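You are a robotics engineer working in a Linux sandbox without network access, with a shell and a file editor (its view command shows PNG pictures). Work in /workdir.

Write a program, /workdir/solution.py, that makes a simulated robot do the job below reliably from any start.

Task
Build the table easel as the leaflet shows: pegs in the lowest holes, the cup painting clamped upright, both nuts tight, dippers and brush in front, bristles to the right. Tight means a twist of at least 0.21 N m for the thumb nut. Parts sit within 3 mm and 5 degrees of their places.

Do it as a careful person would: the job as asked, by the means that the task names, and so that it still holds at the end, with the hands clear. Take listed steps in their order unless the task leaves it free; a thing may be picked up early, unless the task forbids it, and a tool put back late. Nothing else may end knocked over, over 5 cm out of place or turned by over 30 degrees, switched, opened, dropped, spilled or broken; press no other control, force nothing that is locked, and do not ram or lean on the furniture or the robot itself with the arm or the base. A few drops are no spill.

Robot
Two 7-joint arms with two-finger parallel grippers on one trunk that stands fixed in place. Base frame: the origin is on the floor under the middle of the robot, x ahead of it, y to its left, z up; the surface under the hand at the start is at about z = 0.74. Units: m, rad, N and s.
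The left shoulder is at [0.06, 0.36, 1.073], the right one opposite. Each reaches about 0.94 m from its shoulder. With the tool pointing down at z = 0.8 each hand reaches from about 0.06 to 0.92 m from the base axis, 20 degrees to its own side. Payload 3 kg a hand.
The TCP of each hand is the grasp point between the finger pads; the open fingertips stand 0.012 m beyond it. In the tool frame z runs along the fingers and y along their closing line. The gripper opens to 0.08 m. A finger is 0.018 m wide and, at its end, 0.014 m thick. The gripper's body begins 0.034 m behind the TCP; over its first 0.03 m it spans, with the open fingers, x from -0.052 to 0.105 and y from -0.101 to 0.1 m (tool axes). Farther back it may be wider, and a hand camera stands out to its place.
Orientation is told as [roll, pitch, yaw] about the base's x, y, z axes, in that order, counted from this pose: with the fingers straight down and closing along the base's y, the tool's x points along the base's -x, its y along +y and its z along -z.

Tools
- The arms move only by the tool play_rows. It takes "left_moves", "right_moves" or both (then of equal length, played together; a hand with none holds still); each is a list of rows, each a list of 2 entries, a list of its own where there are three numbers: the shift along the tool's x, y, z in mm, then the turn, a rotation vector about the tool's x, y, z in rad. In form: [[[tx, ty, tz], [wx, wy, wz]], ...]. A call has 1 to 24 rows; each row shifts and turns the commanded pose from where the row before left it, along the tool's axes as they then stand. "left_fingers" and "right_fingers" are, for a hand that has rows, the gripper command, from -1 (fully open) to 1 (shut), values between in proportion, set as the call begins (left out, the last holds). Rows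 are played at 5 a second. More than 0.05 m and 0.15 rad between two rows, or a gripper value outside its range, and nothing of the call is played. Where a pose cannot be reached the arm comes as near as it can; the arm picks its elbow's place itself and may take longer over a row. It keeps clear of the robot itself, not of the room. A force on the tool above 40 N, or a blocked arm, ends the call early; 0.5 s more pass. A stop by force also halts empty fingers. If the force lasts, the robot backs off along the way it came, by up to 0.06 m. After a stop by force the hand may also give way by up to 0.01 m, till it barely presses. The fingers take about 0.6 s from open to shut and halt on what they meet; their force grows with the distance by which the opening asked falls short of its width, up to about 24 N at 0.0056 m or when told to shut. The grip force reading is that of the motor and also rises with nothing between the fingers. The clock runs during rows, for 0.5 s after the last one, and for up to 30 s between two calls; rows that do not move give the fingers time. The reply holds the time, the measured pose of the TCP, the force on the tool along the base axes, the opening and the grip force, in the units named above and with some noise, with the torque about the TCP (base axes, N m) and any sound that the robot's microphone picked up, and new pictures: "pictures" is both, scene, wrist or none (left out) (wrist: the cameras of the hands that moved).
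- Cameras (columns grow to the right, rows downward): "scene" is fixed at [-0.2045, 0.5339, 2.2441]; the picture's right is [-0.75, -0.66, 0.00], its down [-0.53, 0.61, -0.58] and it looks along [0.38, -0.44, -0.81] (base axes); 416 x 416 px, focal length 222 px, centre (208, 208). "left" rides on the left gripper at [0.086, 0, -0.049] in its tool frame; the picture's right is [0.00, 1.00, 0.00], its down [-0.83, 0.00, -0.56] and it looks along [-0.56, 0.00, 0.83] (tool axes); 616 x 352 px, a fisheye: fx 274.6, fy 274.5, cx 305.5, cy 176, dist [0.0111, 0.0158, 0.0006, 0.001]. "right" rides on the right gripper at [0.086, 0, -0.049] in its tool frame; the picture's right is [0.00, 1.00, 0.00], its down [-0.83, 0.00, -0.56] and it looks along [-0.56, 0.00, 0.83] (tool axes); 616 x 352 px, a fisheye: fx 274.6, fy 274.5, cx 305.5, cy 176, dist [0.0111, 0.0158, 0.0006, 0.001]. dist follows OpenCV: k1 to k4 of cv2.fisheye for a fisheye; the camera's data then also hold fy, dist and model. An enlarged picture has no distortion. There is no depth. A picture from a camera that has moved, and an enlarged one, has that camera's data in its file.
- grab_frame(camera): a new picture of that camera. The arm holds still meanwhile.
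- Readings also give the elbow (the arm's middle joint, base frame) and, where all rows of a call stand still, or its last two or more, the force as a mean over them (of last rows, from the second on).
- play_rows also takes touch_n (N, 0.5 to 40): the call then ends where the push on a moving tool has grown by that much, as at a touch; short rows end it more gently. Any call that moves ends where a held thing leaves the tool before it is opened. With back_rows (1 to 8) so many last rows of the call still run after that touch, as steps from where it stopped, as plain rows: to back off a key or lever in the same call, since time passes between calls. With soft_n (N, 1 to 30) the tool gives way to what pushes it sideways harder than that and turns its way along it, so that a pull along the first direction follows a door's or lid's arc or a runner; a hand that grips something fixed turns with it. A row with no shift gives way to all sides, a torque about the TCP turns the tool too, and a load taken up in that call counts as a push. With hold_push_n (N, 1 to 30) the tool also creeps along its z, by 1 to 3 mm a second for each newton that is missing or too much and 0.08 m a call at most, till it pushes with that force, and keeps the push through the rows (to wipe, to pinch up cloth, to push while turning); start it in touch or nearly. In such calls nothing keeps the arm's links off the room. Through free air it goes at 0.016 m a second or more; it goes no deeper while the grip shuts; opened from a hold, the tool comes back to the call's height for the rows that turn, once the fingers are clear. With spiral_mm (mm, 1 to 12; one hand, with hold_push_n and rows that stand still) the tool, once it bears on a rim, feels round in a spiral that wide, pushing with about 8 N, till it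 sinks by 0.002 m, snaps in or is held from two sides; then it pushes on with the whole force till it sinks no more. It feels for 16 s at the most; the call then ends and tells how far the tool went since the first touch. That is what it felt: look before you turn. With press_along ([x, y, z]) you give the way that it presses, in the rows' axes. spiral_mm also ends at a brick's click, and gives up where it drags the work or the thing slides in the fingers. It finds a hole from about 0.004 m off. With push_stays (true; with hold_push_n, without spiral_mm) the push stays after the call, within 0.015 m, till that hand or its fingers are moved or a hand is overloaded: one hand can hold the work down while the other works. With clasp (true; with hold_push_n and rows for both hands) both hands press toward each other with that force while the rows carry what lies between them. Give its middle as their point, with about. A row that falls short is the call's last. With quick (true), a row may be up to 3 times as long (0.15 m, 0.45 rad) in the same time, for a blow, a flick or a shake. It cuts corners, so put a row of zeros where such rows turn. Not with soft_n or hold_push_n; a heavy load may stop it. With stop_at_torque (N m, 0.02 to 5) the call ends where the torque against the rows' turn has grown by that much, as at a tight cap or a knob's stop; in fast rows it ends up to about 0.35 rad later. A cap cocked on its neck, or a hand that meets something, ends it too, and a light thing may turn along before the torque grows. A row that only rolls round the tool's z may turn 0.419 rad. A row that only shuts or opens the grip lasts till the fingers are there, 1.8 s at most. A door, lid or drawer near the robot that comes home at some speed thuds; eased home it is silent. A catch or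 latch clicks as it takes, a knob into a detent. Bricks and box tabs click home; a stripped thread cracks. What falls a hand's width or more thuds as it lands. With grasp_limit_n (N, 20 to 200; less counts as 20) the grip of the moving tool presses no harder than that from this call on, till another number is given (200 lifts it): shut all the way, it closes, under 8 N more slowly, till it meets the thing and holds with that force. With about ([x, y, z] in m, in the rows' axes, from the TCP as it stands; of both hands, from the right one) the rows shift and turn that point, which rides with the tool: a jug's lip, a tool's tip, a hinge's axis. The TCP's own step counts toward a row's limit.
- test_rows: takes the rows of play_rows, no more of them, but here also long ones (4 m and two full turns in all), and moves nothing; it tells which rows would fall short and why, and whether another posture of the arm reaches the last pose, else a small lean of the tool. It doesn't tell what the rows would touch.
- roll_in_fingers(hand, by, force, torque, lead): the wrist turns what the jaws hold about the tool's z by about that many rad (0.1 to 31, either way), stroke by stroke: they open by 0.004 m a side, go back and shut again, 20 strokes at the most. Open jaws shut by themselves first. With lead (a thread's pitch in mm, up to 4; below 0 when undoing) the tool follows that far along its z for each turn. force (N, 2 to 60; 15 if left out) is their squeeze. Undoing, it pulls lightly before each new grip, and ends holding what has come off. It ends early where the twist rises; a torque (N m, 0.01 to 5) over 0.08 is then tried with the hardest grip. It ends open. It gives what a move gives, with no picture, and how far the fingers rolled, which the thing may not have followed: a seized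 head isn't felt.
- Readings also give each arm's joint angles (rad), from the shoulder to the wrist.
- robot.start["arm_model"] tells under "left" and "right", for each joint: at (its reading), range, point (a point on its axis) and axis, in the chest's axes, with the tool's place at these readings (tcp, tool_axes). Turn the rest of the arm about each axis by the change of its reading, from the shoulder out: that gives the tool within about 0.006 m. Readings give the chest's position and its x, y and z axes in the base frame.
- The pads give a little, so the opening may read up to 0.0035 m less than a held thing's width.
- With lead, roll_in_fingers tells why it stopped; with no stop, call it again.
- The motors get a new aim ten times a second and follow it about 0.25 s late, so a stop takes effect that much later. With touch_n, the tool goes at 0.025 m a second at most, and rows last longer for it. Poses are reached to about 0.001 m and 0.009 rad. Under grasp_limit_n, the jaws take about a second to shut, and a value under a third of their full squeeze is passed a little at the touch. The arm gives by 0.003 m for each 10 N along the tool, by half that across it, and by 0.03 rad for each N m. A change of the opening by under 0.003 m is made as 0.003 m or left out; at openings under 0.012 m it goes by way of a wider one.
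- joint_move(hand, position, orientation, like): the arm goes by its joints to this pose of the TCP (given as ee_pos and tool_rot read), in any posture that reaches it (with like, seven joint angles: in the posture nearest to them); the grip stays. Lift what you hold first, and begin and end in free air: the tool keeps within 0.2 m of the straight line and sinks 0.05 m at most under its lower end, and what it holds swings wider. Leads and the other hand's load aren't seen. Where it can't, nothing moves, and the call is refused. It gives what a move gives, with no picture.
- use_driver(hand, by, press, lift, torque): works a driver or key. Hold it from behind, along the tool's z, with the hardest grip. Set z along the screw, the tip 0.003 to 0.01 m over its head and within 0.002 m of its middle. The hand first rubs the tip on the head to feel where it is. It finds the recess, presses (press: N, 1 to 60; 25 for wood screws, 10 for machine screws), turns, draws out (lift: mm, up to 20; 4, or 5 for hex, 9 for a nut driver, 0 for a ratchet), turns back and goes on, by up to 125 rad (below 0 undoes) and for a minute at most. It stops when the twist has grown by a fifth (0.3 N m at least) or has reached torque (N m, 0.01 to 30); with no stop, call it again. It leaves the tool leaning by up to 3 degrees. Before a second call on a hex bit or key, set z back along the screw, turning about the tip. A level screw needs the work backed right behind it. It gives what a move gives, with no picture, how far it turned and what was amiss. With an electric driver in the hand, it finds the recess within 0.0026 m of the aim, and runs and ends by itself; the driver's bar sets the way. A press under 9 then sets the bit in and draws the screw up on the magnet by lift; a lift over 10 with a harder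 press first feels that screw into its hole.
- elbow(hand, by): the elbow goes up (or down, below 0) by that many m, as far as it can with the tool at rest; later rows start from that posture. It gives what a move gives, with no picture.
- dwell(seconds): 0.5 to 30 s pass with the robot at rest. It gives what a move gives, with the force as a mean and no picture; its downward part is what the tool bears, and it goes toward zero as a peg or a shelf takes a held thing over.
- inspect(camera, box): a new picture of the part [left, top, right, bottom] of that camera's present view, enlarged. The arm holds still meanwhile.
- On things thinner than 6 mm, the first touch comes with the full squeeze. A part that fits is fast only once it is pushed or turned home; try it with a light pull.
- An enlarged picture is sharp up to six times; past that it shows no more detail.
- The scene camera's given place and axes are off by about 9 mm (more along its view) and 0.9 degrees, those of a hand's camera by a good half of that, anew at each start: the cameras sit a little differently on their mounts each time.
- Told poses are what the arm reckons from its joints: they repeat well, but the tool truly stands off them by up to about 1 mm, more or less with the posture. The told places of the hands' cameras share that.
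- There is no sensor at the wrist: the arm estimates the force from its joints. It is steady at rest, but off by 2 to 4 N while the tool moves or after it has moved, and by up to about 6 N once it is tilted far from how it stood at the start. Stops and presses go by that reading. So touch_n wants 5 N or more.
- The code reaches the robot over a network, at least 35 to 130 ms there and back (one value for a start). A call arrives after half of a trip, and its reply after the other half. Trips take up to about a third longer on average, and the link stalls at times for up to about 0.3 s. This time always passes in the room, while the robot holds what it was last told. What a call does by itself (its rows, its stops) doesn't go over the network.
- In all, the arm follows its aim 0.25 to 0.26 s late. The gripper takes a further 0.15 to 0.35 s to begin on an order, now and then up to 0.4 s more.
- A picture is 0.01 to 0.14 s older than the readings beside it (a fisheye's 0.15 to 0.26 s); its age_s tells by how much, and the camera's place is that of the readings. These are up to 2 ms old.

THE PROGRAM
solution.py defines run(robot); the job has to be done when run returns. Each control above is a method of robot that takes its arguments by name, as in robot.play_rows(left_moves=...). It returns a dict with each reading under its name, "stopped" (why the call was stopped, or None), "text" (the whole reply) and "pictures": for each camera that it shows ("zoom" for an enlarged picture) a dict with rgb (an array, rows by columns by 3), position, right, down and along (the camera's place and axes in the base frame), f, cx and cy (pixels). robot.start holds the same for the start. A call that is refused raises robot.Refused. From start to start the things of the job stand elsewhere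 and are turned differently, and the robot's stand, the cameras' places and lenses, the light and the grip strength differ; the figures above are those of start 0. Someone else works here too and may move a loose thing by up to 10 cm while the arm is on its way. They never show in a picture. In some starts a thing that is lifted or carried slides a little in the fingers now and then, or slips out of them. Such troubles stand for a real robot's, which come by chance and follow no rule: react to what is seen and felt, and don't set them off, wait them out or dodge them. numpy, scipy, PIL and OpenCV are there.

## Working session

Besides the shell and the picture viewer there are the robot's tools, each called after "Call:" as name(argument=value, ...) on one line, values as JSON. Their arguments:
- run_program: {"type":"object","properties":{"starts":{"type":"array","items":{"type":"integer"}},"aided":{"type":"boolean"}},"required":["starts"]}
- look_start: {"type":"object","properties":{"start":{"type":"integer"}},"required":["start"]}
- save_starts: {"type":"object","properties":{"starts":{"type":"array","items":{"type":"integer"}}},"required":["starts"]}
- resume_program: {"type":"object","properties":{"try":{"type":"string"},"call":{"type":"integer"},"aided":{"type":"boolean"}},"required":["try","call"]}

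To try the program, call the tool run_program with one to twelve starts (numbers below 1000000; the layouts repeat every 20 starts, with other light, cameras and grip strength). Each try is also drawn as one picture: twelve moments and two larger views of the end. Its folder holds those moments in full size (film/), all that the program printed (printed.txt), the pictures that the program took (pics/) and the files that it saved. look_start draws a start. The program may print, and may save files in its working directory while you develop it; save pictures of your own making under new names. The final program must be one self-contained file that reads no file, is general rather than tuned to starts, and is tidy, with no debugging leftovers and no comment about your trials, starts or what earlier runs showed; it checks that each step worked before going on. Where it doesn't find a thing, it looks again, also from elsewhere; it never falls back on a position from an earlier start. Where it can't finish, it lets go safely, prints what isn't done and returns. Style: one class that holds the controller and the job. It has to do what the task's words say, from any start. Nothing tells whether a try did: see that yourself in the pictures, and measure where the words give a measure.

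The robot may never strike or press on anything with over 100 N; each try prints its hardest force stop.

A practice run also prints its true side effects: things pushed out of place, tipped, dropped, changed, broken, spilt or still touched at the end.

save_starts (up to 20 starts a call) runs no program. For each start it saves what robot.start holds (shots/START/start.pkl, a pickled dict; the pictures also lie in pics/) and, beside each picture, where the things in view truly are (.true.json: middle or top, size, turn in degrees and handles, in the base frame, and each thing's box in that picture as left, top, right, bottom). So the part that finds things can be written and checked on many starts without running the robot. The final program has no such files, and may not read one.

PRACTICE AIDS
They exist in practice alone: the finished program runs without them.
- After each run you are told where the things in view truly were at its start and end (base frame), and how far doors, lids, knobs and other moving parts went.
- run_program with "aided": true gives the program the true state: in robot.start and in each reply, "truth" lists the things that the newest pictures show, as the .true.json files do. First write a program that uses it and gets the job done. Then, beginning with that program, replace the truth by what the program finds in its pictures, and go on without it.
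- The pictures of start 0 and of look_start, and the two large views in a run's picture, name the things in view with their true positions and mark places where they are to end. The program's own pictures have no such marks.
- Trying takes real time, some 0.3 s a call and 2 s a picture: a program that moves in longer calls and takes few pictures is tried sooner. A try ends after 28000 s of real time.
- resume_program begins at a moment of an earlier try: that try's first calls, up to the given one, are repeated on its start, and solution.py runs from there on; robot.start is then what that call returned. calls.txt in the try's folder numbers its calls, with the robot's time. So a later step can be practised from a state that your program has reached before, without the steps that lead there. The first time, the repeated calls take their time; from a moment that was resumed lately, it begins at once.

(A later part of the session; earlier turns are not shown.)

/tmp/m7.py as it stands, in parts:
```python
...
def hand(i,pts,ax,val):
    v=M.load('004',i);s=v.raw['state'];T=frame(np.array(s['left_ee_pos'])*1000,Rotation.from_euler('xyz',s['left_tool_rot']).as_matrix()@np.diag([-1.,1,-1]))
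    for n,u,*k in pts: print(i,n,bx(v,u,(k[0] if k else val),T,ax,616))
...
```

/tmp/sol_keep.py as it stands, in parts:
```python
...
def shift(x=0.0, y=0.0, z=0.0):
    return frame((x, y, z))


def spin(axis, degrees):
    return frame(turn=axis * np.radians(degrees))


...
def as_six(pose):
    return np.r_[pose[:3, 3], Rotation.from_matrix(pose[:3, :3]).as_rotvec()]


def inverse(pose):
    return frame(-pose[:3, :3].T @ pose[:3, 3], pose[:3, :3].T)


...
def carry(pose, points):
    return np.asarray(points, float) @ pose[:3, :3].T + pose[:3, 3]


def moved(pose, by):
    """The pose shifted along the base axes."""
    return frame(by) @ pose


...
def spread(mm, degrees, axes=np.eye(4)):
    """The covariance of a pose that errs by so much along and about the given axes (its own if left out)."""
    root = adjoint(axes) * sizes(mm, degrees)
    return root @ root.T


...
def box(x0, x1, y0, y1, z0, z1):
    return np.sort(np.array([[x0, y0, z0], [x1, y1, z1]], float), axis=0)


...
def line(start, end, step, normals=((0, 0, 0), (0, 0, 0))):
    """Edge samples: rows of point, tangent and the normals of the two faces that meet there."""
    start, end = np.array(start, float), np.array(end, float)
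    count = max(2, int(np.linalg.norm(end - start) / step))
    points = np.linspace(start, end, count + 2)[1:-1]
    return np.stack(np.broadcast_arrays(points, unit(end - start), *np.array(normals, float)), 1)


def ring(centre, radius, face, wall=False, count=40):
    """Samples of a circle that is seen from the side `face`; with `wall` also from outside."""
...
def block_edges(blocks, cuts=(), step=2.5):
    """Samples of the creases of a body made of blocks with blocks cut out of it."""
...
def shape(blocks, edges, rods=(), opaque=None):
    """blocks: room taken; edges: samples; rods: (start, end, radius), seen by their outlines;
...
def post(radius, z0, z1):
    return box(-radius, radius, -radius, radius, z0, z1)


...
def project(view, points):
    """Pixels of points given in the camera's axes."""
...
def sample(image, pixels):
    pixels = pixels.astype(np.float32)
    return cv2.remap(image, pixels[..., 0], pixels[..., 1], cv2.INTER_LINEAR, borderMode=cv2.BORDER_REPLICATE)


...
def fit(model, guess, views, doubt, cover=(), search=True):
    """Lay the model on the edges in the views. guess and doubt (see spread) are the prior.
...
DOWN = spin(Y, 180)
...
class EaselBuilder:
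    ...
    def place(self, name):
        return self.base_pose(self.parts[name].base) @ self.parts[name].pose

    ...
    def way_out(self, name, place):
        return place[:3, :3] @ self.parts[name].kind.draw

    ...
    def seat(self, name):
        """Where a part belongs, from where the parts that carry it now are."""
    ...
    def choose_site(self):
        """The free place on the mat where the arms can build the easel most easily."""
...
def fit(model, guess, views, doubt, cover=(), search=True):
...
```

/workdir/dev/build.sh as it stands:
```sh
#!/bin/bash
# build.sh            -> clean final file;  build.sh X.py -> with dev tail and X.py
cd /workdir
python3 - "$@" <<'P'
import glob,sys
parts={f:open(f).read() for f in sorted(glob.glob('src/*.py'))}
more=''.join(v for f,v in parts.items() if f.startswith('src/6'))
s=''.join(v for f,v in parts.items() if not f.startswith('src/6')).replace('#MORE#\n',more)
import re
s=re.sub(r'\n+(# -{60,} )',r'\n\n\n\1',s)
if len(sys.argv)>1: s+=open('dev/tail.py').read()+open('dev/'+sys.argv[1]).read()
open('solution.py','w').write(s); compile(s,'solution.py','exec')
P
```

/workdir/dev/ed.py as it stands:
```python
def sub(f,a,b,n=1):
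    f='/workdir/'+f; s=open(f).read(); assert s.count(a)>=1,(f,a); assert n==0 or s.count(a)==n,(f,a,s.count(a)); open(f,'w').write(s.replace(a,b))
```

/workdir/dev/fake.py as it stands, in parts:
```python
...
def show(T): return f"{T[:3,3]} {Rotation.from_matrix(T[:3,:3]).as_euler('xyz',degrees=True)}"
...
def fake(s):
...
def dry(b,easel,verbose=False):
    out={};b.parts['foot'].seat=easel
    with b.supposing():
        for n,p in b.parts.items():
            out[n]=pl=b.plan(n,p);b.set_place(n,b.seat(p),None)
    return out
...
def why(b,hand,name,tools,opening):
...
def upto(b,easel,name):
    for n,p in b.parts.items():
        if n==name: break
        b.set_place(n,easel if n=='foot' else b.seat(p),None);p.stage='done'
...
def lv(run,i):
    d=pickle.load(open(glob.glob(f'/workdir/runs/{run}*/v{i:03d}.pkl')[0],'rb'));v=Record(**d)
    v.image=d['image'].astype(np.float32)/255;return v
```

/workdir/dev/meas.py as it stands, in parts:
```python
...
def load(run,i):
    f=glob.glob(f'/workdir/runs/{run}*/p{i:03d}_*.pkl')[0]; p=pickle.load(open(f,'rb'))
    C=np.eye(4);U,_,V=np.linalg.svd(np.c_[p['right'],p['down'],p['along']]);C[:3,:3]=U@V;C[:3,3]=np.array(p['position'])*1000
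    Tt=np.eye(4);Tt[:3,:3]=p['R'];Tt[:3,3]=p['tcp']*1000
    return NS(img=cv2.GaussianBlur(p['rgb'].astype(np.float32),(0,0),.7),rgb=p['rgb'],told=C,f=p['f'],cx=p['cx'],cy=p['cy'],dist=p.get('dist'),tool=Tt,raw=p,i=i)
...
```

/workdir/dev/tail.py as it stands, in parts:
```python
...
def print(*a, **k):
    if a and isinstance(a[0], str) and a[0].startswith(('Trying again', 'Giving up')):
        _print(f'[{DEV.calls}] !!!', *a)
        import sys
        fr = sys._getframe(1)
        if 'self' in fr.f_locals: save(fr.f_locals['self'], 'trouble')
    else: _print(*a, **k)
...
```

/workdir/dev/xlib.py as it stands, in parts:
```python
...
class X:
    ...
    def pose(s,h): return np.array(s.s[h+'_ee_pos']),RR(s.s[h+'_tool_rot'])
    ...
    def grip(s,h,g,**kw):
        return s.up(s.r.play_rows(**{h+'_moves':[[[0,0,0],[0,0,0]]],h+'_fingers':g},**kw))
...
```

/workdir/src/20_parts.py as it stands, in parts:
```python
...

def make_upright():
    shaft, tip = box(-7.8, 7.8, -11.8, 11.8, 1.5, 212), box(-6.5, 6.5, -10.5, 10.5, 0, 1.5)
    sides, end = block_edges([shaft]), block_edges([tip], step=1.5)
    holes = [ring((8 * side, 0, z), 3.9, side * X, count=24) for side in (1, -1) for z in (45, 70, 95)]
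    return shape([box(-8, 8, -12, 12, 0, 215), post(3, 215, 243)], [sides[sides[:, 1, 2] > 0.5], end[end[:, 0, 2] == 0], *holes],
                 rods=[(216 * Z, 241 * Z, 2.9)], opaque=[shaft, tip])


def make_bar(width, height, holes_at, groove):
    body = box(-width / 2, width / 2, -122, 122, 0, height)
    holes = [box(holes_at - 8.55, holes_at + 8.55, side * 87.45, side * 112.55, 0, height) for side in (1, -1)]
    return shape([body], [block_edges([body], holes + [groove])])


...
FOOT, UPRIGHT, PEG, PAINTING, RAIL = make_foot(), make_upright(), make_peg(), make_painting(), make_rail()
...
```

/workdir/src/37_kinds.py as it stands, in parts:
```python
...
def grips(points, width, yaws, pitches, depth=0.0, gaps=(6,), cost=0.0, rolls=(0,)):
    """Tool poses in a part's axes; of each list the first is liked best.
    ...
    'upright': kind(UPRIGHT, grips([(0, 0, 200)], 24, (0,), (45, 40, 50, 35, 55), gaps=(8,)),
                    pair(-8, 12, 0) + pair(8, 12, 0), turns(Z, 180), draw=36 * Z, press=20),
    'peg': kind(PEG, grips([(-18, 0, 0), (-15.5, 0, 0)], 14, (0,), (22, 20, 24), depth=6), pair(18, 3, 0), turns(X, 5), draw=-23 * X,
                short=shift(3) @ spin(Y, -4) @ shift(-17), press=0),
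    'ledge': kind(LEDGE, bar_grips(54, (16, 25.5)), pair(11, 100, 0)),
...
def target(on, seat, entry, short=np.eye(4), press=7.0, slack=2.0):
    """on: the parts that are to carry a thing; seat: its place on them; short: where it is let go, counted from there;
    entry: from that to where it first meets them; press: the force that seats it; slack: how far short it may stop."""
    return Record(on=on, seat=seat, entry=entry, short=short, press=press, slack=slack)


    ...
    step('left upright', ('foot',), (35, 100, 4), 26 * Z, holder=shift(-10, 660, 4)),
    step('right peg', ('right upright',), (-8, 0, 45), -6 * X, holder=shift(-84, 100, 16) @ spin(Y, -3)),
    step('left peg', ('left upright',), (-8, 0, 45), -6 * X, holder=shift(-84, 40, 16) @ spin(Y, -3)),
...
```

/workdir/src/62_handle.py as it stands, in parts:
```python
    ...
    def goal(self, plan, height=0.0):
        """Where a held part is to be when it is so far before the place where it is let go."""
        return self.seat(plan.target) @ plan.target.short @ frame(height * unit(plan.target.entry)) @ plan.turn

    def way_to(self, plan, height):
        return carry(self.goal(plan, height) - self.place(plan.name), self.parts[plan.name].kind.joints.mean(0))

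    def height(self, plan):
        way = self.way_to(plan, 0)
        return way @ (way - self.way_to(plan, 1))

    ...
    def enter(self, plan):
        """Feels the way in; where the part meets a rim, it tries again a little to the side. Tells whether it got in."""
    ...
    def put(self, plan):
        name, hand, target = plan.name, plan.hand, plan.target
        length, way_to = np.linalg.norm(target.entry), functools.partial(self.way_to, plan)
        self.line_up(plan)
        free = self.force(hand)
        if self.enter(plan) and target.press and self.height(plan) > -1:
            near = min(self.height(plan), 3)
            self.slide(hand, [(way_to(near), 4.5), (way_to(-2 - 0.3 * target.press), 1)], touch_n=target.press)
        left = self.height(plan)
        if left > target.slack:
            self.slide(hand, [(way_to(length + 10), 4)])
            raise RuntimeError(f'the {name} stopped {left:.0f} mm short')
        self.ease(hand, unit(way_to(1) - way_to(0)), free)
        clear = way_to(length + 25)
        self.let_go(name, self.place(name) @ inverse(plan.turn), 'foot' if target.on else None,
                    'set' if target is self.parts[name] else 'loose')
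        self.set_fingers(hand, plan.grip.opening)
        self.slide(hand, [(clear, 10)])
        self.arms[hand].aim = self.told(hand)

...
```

View /tmp/a.png

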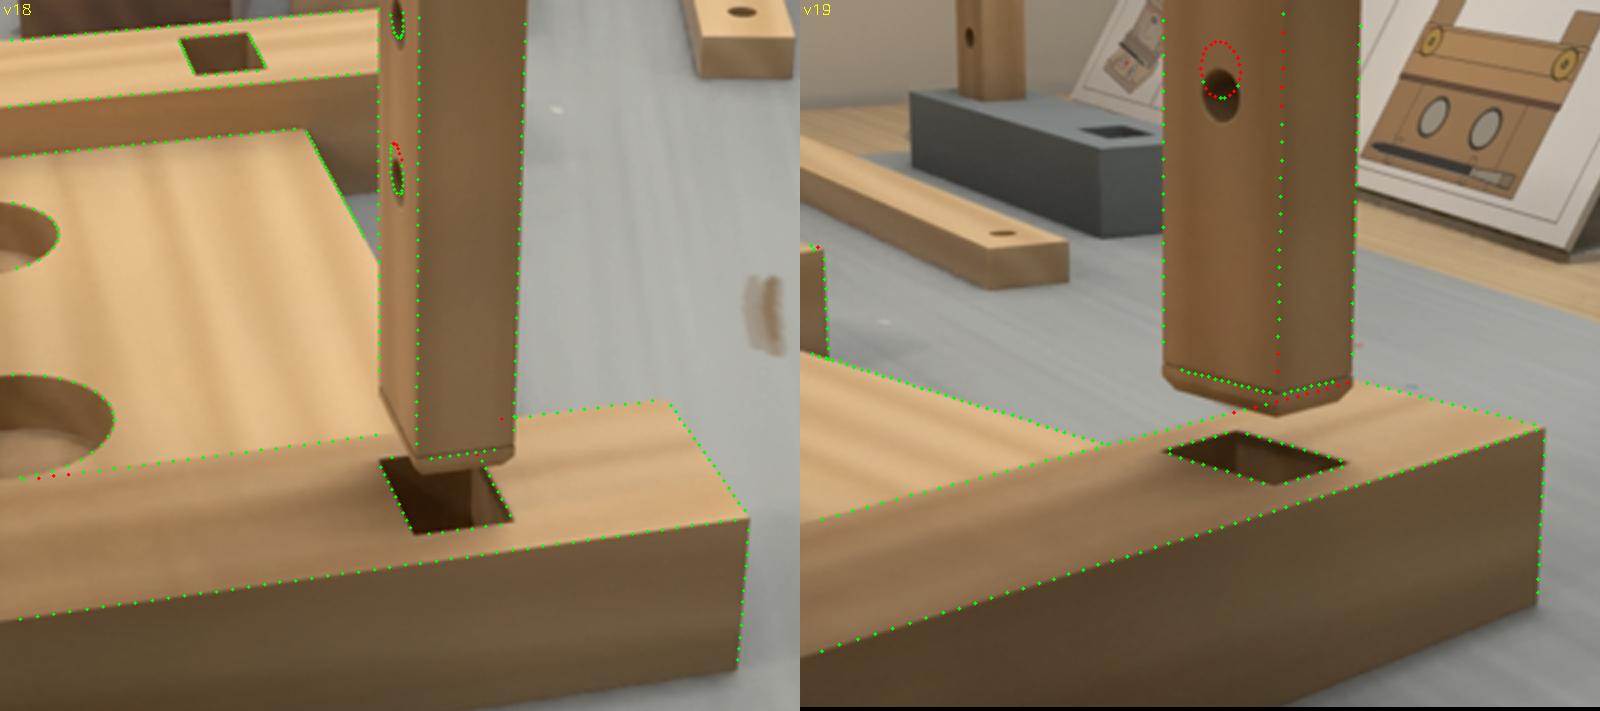

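```bash
cd /workdir; cat > /tmp/t3.py <<'E'
exec(open('/workdir/dev/fake.py').read())
V=[]
for f in sorted(glob.glob('/workdir/runs/037*/v0*.pkl')):
    d=pickle.load(open(f,'rb'))
    for x in d['fits']:
        if x['name']=='UPRIGHT' and 785<x['guess'][2,3]<800 and x['score']>.6:
            v=Record(**d);v.image=d['image'].astype(np.float32)/255;V.append((f[14:],v,x))
V=[v for v in V if 'start5' in v[0]]+[v for v in V if 'start13' in v[0]][:4]
print([v[0] for v in V])
def mk(c,i):
    shaft, tip = box(-7.8, 7.8, -11.8, 11.8, c, 212), box(-8+i, 8-i, -12+i, 12-i, 0, c)
    sides, end = block_edges([shaft]), block_edges([tip], step=1.5)
    low=block_edges([box(-8,8,-12,12,c,212)],step=1.5)
    holes = [ring((8 * side, 0, z), 3.9, side * X, count=24) for side in (1, -1) for z in (45, 70, 95)]
    return shape([box(-8, 8, -12, 12, 0, 215), post(3, 215, 243)], [sides[sides[:, 1, 2] > 0.5], low[low[:,0,2]==c], end[end[:, 0, 2] == 0], *holes],
                 rods=[(216 * Z, 241 * Z, 2.9)], opaque=[shaft, tip])
for c in (2,2.5,3,3.5,4):
  for i in (1,1.5,2):
    m=mk(c,i);r=[fit(m,x['guess'],[v],x['doubt'],x['cover']) for _,v,x in V]
    print(c,i,np.array([a.score for a in r]),'%.3f'%np.mean([a.score for a in r]))
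E
python3 /tmp/t3.py
```

```text
['037_start5/v018.pkl', '037_start5/v019.pkl', '037_start5/v022.pkl', '037_start5/v023.pkl', '037_start13/v018.pkl', '037_start13/v019.pkl', '037_start13/v020.pkl', '037_start13/v021.pkl']
2 1 [0.77 0.82 0.76 0.8  0.8  0.75 0.64 0.6 ] 0.742
2 1.5 [0.82 0.83 0.79 0.84 0.74 0.74 0.65 0.6 ] 0.750
2 2 [0.85 0.81 0.79 0.83 0.76 0.7  0.65 0.61] 0.750
2.5 1 [0.74 0.77 0.72 0.75 0.78 0.65 0.7  0.6 ] 0.714
2.5 1.5 [0.75 0.8  0.76 0.81 0.73 0.73 0.69 0.59] 0.733
2.5 2 [0.78 0.83 0.8  0.84 0.74 0.76 0.68 0.61] 0.755
3 1 [0.83 0.76 0.73 0.69 0.79 0.67 0.71 0.61] 0.724
3 1.5 [0.78 0.72 0.75 0.71 0.77 0.68 0.65 0.61] 0.708
3 2 [0.78 0.75 0.73 0.75 0.74 0.69 0.7  0.62] 0.722
3.5 1 [0.87 0.85 0.73 0.79 0.81 0.79 0.63 0.6 ] 0.759
3.5 1.5 [0.86 0.84 0.76 0.79 0.81 0.76 0.66 0.61] 0.760
3.5 2 [0.81 0.81 0.76 0.76 0.78 0.73 0.65 0.63] 0.742
4 1 [0.85 0.84 0.72 0.81 0.8  0.75 0.68 0.59] 0.755
4 1.5 [0.85 0.86 0.76 0.85 0.81 0.81 0.69 0.59] 0.779
4 2 [0.86 0.88 0.76 0.86 0.8  0.81 0.67 0.59] 0.778
```

```bash
cd /workdir; cat > /tmp/t3.py <<'E'
exec(open('/workdir/dev/fake.py').read())
ims=[]
for run,i in (('037_start13',19),('037_start13',18),('037_start5',19),('037_start5',23)):
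    v=lv(run,i);x=[f for f in v.fits if f['name']=='UPRIGHT'][0]
    shaft = box(-7.8, 7.8, -11.8, 11.8, 5, 212);sides=block_edges([shaft])
    holes = [ring((8 * side, 0, z), 3.9, side * X, count=60) for side in (1, -1) for z in (45, 70, 95)]
    m=shape([shaft],[sides[sides[:, 1, 2] > 0.5],*holes])
    r=fit(m,x['guess'],[v],x['doubt']+spread((0.1,.1,3),.01),x['cover']);print(r.score,as_six(inverse(x['pose'])@r.pose)[:3])
    tc=inverse(v.camera)@r.pose;eye=carry(inverse(r.pose),v.camera[:3,3])
    for ax in (0,1):
        u=np.arange(-14,14,.08);z=np.arange(10,-6,-.08);U,Zz=np.meshgrid(u,z)
        h=(8,12)[ax]*np.sign(eye[ax]);P=np.stack([U*0+h,U,Zz] if ax==0 else [U,U*0+h,Zz],-1)
        im=(sample(v.image,project(v,carry(tc,P)))[...,::-1]**1.5*255).astype(np.uint8).copy()
        for k in range(0,6): cv2.line(im,(0,int((10-k)/.08)),(30 if k else 60,int((10-k)/.08)),(0,255,0),1)
        cv2.putText(im,f'{run[4:]} {i} ax{ax} el{np.degrees(np.arctan2(eye[2],abs(eye[ax]))):.0f}',(2,14),0,.5,(255,255,255))
        ims.append(im)
cv2.imwrite('/tmp/a.png',np.vstack([np.hstack(ims[k:k+4]) for k in (0,4)]))
E
python3 /tmp/t3.py
```

```text
0.72538364 [ 1.37  1.36 -3.71]
0.7586419 [-0.41 -1.39 -0.67]
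0.8132233 [ 0.47  0.22 -0.17]
0.86599874 [ 0.83 -0.27 -0.22]
```

View /tmp/a.png

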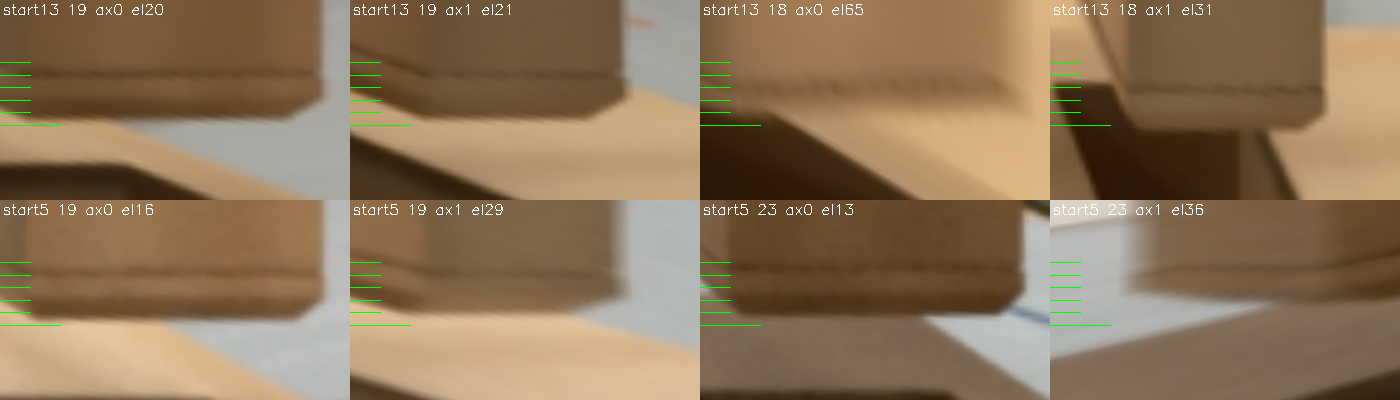

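```bash
cd /workdir; python3 - <<'E'
exec(open('/workdir/dev/ed.py').read())
s=open('src/20_parts.py').read();a=s.index('def make_upright');b=s.index('def make_bar')
open('src/20_parts.py','w').write(s[:a]+'''def make_upright():
    shaft, tip = box(-7.8, 7.8, -11.8, 11.8, 4.2, 212), box(-6.2, 6.2, -10.2, 10.2, 0, 4.2)
    sides, end = block_edges([shaft]), block_edges([tip], step=1.5)
    holes = [ring((8 * side, 0, z), 3.9, side * X, count=36) for side in (1, -1) for z in (45, 70, 95)]
    return shape([box(-8, 8, -12, 12, 0, 215), post(3, 215, 243)],
                 [sides[sides[:, 0, 2] < 212], end[end[:, 0, 2] == 0], *holes],
                 rods=[(216 * Z, 241 * Z, 2.9)], opaque=[shaft, tip])


'''+s[b:])
sub('src/37_kinds.py',"draw=36 * Z, press=20)","draw=36 * Z, press=26, slack=12)")
sub('src/37_kinds.py',"grips([(-18, 0, 0), (-15.5, 0, 0)], 14, (0,), (22, 20, 24), depth=6)","grips([(-20, 0, 0), (-18, 0, 0)], 14, (0,), (24, 22, 26), depth=6)")
sub('src/37_kinds.py',"short=shift(3) @ spin(Y, -4) @ shift(-17), press=0","short=shift(6) @ spin(Y, -2) @ shift(-14), press=0")
sub('src/37_kinds.py',"(-8, 0, 45), -6 * X","(-8, 0, 45), -12 * X",2)
sub('src/62_handle.py',"way_to(-2 - 0.3 * target.press)","way_to(-2 - 0.5 * target.press)")
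sub('src/62_handle.py',"if self.enter(plan) and target.press and self.height(plan) > -1:","if self.enter(plan) and target.press:")
E
cat > /tmp/t3.py <<'E'
exec(open('/workdir/dev/fake.py').read())
for run,i in (('037_start13',19),('037_start13',18),('037_start5',18),('037_start5',19),('037_start5',22),('037_start5',23)):
    v=lv(run,i);x=[f for f in v.fits if f['name']=='UPRIGHT'][0]
    r=fit(UPRIGHT,x['guess'],[v],x['doubt'],x['cover']);print(r.score,x['score'],as_six(inverse(x['pose'])@r.pose)[:3])
for s in (0,5,9,13,16):
    b=fake(s);b.choose_site();site=b.parts['foot'].seat
    out=dry(b,site)
    print(s,show(inverse(b.tray)@site),' '.join(f"{p.hand[0]}{p.cost:.0f}" if p else 'NONE' for p in out.values()),flush=True)
    upto(b,site,'right peg');p=out['right peg'];print(show(p.grip.pose@DOWN),why(b,p.hand,'right peg',np.array([b.goal(p)@p.grip.pose]),26),why(b,p.hand,'right peg',np.array([moved(p.tool,b.way_out('right peg'))]),26))
E
python3 /tmp/t3.py
```

```text
0.7813249 0.6933422 [ 0.86  0.84 -3.71]
0.7765629 0.78885007 [-1.1  -3.35 -1.4 ]
0.8395526 0.8686512 [-0.01  0.06 -0.26]
0.8478428 0.8841576 [-0.04 -0.02 -0.14]
0.75852257 0.7997856 [ 0.1   0.28 -0.2 ]
0.83655584 0.8641985 [ 0.09 -0.05 -0.1 ]
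0 [-215.  290.    0.] [0. 0. 0.] l0 l7 l2 NONE r19 l6 r16 l3 l2 r0 r10 r1 l6 r0 r0 l11Traceback (most recent call last):
  File "/tmp/t3.py", line 9, in <module>
    upto(b,site,'right peg');p=out['right peg'];print(show(p.grip.pose@DOWN),why(b,p.hand,'right peg',np.array([b.goal(p)@p.grip.pose]),26),why(b,p.hand,'right peg',np.array([moved(p.tool,b.way_out('right peg'))]),26))
                                                           ^^^^^^
AttributeError: 'NoneType' object has no attribute 'grip'
```

```bash
cd /workdir; cat > /tmp/t3.py <<'E'
exec(open('/workdir/dev/fake.py').read())
b=fake(0);site=b.tray@shift(-215,290)@spin(Z,30);b.parts['foot'].seat=site;upto(b,site,'right peg');n='right peg';p=b.parts[n]
for x in (-20,-18):
 for pitch in (22,24,26,28):
  for roll in (0,15):
    g=grips([(x,0,0)],14,(0,),(pitch,),depth=6)[0];g.pose=spin(X,roll)@g.pose;t=b.place(n)@g.pose
    print(x,pitch,roll,why(b,'right',n,np.array([t,moved(t,b.way_out(n))]),g.opening),'| give',why(b,'right',n,np.array([b.seat(p)@p.short@g.pose]),g.opening))
E
python3 /tmp/t3.py
```

```text
-20 22 0 strain 0.00 [(4.5, 'body1', 'right upright'), (4.5, 'body2', 'right upright'), (5.7, 'camera', 'tray'), (6.7, 'camera', 'brush')] | give strain 0.00 [(1.6, 'blackbox', 'right upright')]
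-20 22 15 strain 0.26 [(-2.2, 'fing', 'tray'), (3.3, 'camera', 'brush'), (4.9, 'camera', 'tray'), (6.4, 'body1', 'left nut')] | give strain 0.00 [(1.6, 'blackbox', 'right upright'), (2.9, 'fing', 'foot')]
-20 24 0 strain 0.07 [(1.9, 'camera', 'tray'), (3.0, 'camera', 'brush'), (4.5, 'body1', 'right upright'), (4.5, 'body2', 'right upright')] | give strain 0.01 [(4.0, 'blackbox', 'right upright')]
-20 24 15 strain 0.36 [(-2.3, 'fing', 'tray'), (-0.3, 'camera', 'brush'), (1.3, 'camera', 'tray'), (5.1, 'body1', 'left nut')] | give strain 0.00 [(2.7, 'fing', 'foot'), (4.0, 'blackbox', 'right upright')]
-20 26 0 strain 0.16 [(-1.5, 'camera', 'tray'), (-0.7, 'camera', 'brush'), (4.5, 'body1', 'right upright'), (4.5, 'body2', 'right upright')] | give strain 0.12 [(6.5, 'blackbox', 'right upright')]
-20 26 15 strain 0.45 [(-4.0, 'camera', 'brush'), (-2.5, 'fing', 'tray'), (-2.1, 'camera', 'tray'), (3.8, 'body1', 'left nut')] | give strain 0.08 [(2.5, 'fing', 'foot'), (6.5, 'blackbox', 'right upright')]
-20 28 0 strain 0.26 [(-4.9, 'camera', 'tray'), (-4.5, 'camera', 'brush'), (4.5, 'body1', 'right upright'), (4.5, 'body2', 'right upright')] | give strain 0.22 [(8.9, 'blackbox', 'right upright')]
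-20 28 15 strain 0.54 [(-7.8, 'camera', 'brush'), (-5.6, 'camera', 'tray'), (-2.7, 'fing', 'tray'), (2.5, 'body1', 'left nut')] | give strain 0.19 [(2.3, 'fing', 'foot'), (8.9, 'blackbox', 'right upright')]
-18 22 0 strain 0.00 [(4.5, 'body1', 'right upright'), (4.5, 'body2', 'right upright'), (6.4, 'camera', 'tray'), (7.8, 'camera', 'brush')] | give strain 0.00 [(-0.4, 'blackbox', 'right upright')]
-18 22 15 strain 0.25 [(-2.1, 'fing', 'tray'), (4.4, 'camera', 'brush'), (5.7, 'camera', 'tray'), (6.5, 'body1', 'left nut')] | give strain 0.00 [(-0.4, 'blackbox', 'right upright'), (3.0, 'fing', 'foot')]
-18 24 0 strain 0.06 [(3.0, 'camera', 'tray'), (4.1, 'camera', 'brush'), (4.5, 'body1', 'right upright'), (4.5, 'body2', 'right upright')] | give strain 0.00 [(2.0, 'blackbox', 'right upright')]
-18 24 15 strain 0.35 [(-2.2, 'fing', 'tray'), (0.7, 'camera', 'brush'), (2.4, 'camera', 'tray'), (5.2, 'body1', 'left nut')] | give strain 0.00 [(2.0, 'blackbox', 'right upright'), (2.8, 'fing', 'foot')]
-18 26 0 strain 0.16 [(-0.5, 'camera', 'tray'), (0.3, 'camera', 'brush'), (4.5, 'body1', 'right upright'), (4.5, 'body2', 'right upright')] | give strain 0.11 [(4.5, 'blackbox', 'right upright')]
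-18 26 15 strain 0.44 [(-3.1, 'camera', 'brush'), (-2.4, 'fing', 'tray'), (-1.1, 'camera', 'tray'), (3.9, 'body1', 'left nut')] | give strain 0.07 [(2.6, 'fing', 'foot'), (4.5, 'blackbox', 'right upright')]
-18 28 0 strain 0.25 [(-4.0, 'camera', 'tray'), (-3.6, 'camera', 'brush'), (4.5, 'body1', 'right upright'), (4.5, 'body2', 'right upright')] | give strain 0.21 [(6.9, 'blackbox', 'right upright')]
-18 28 15 strain 0.53 [(-6.9, 'camera', 'brush'), (-4.6, 'camera', 'tray'), (-2.6, 'fing', 'tray'), (2.6, 'body1', 'left nut')] | give strain 0.18 [(2.4, 'fing', 'foot'), (6.9, 'blackbox', 'right upright')]
```

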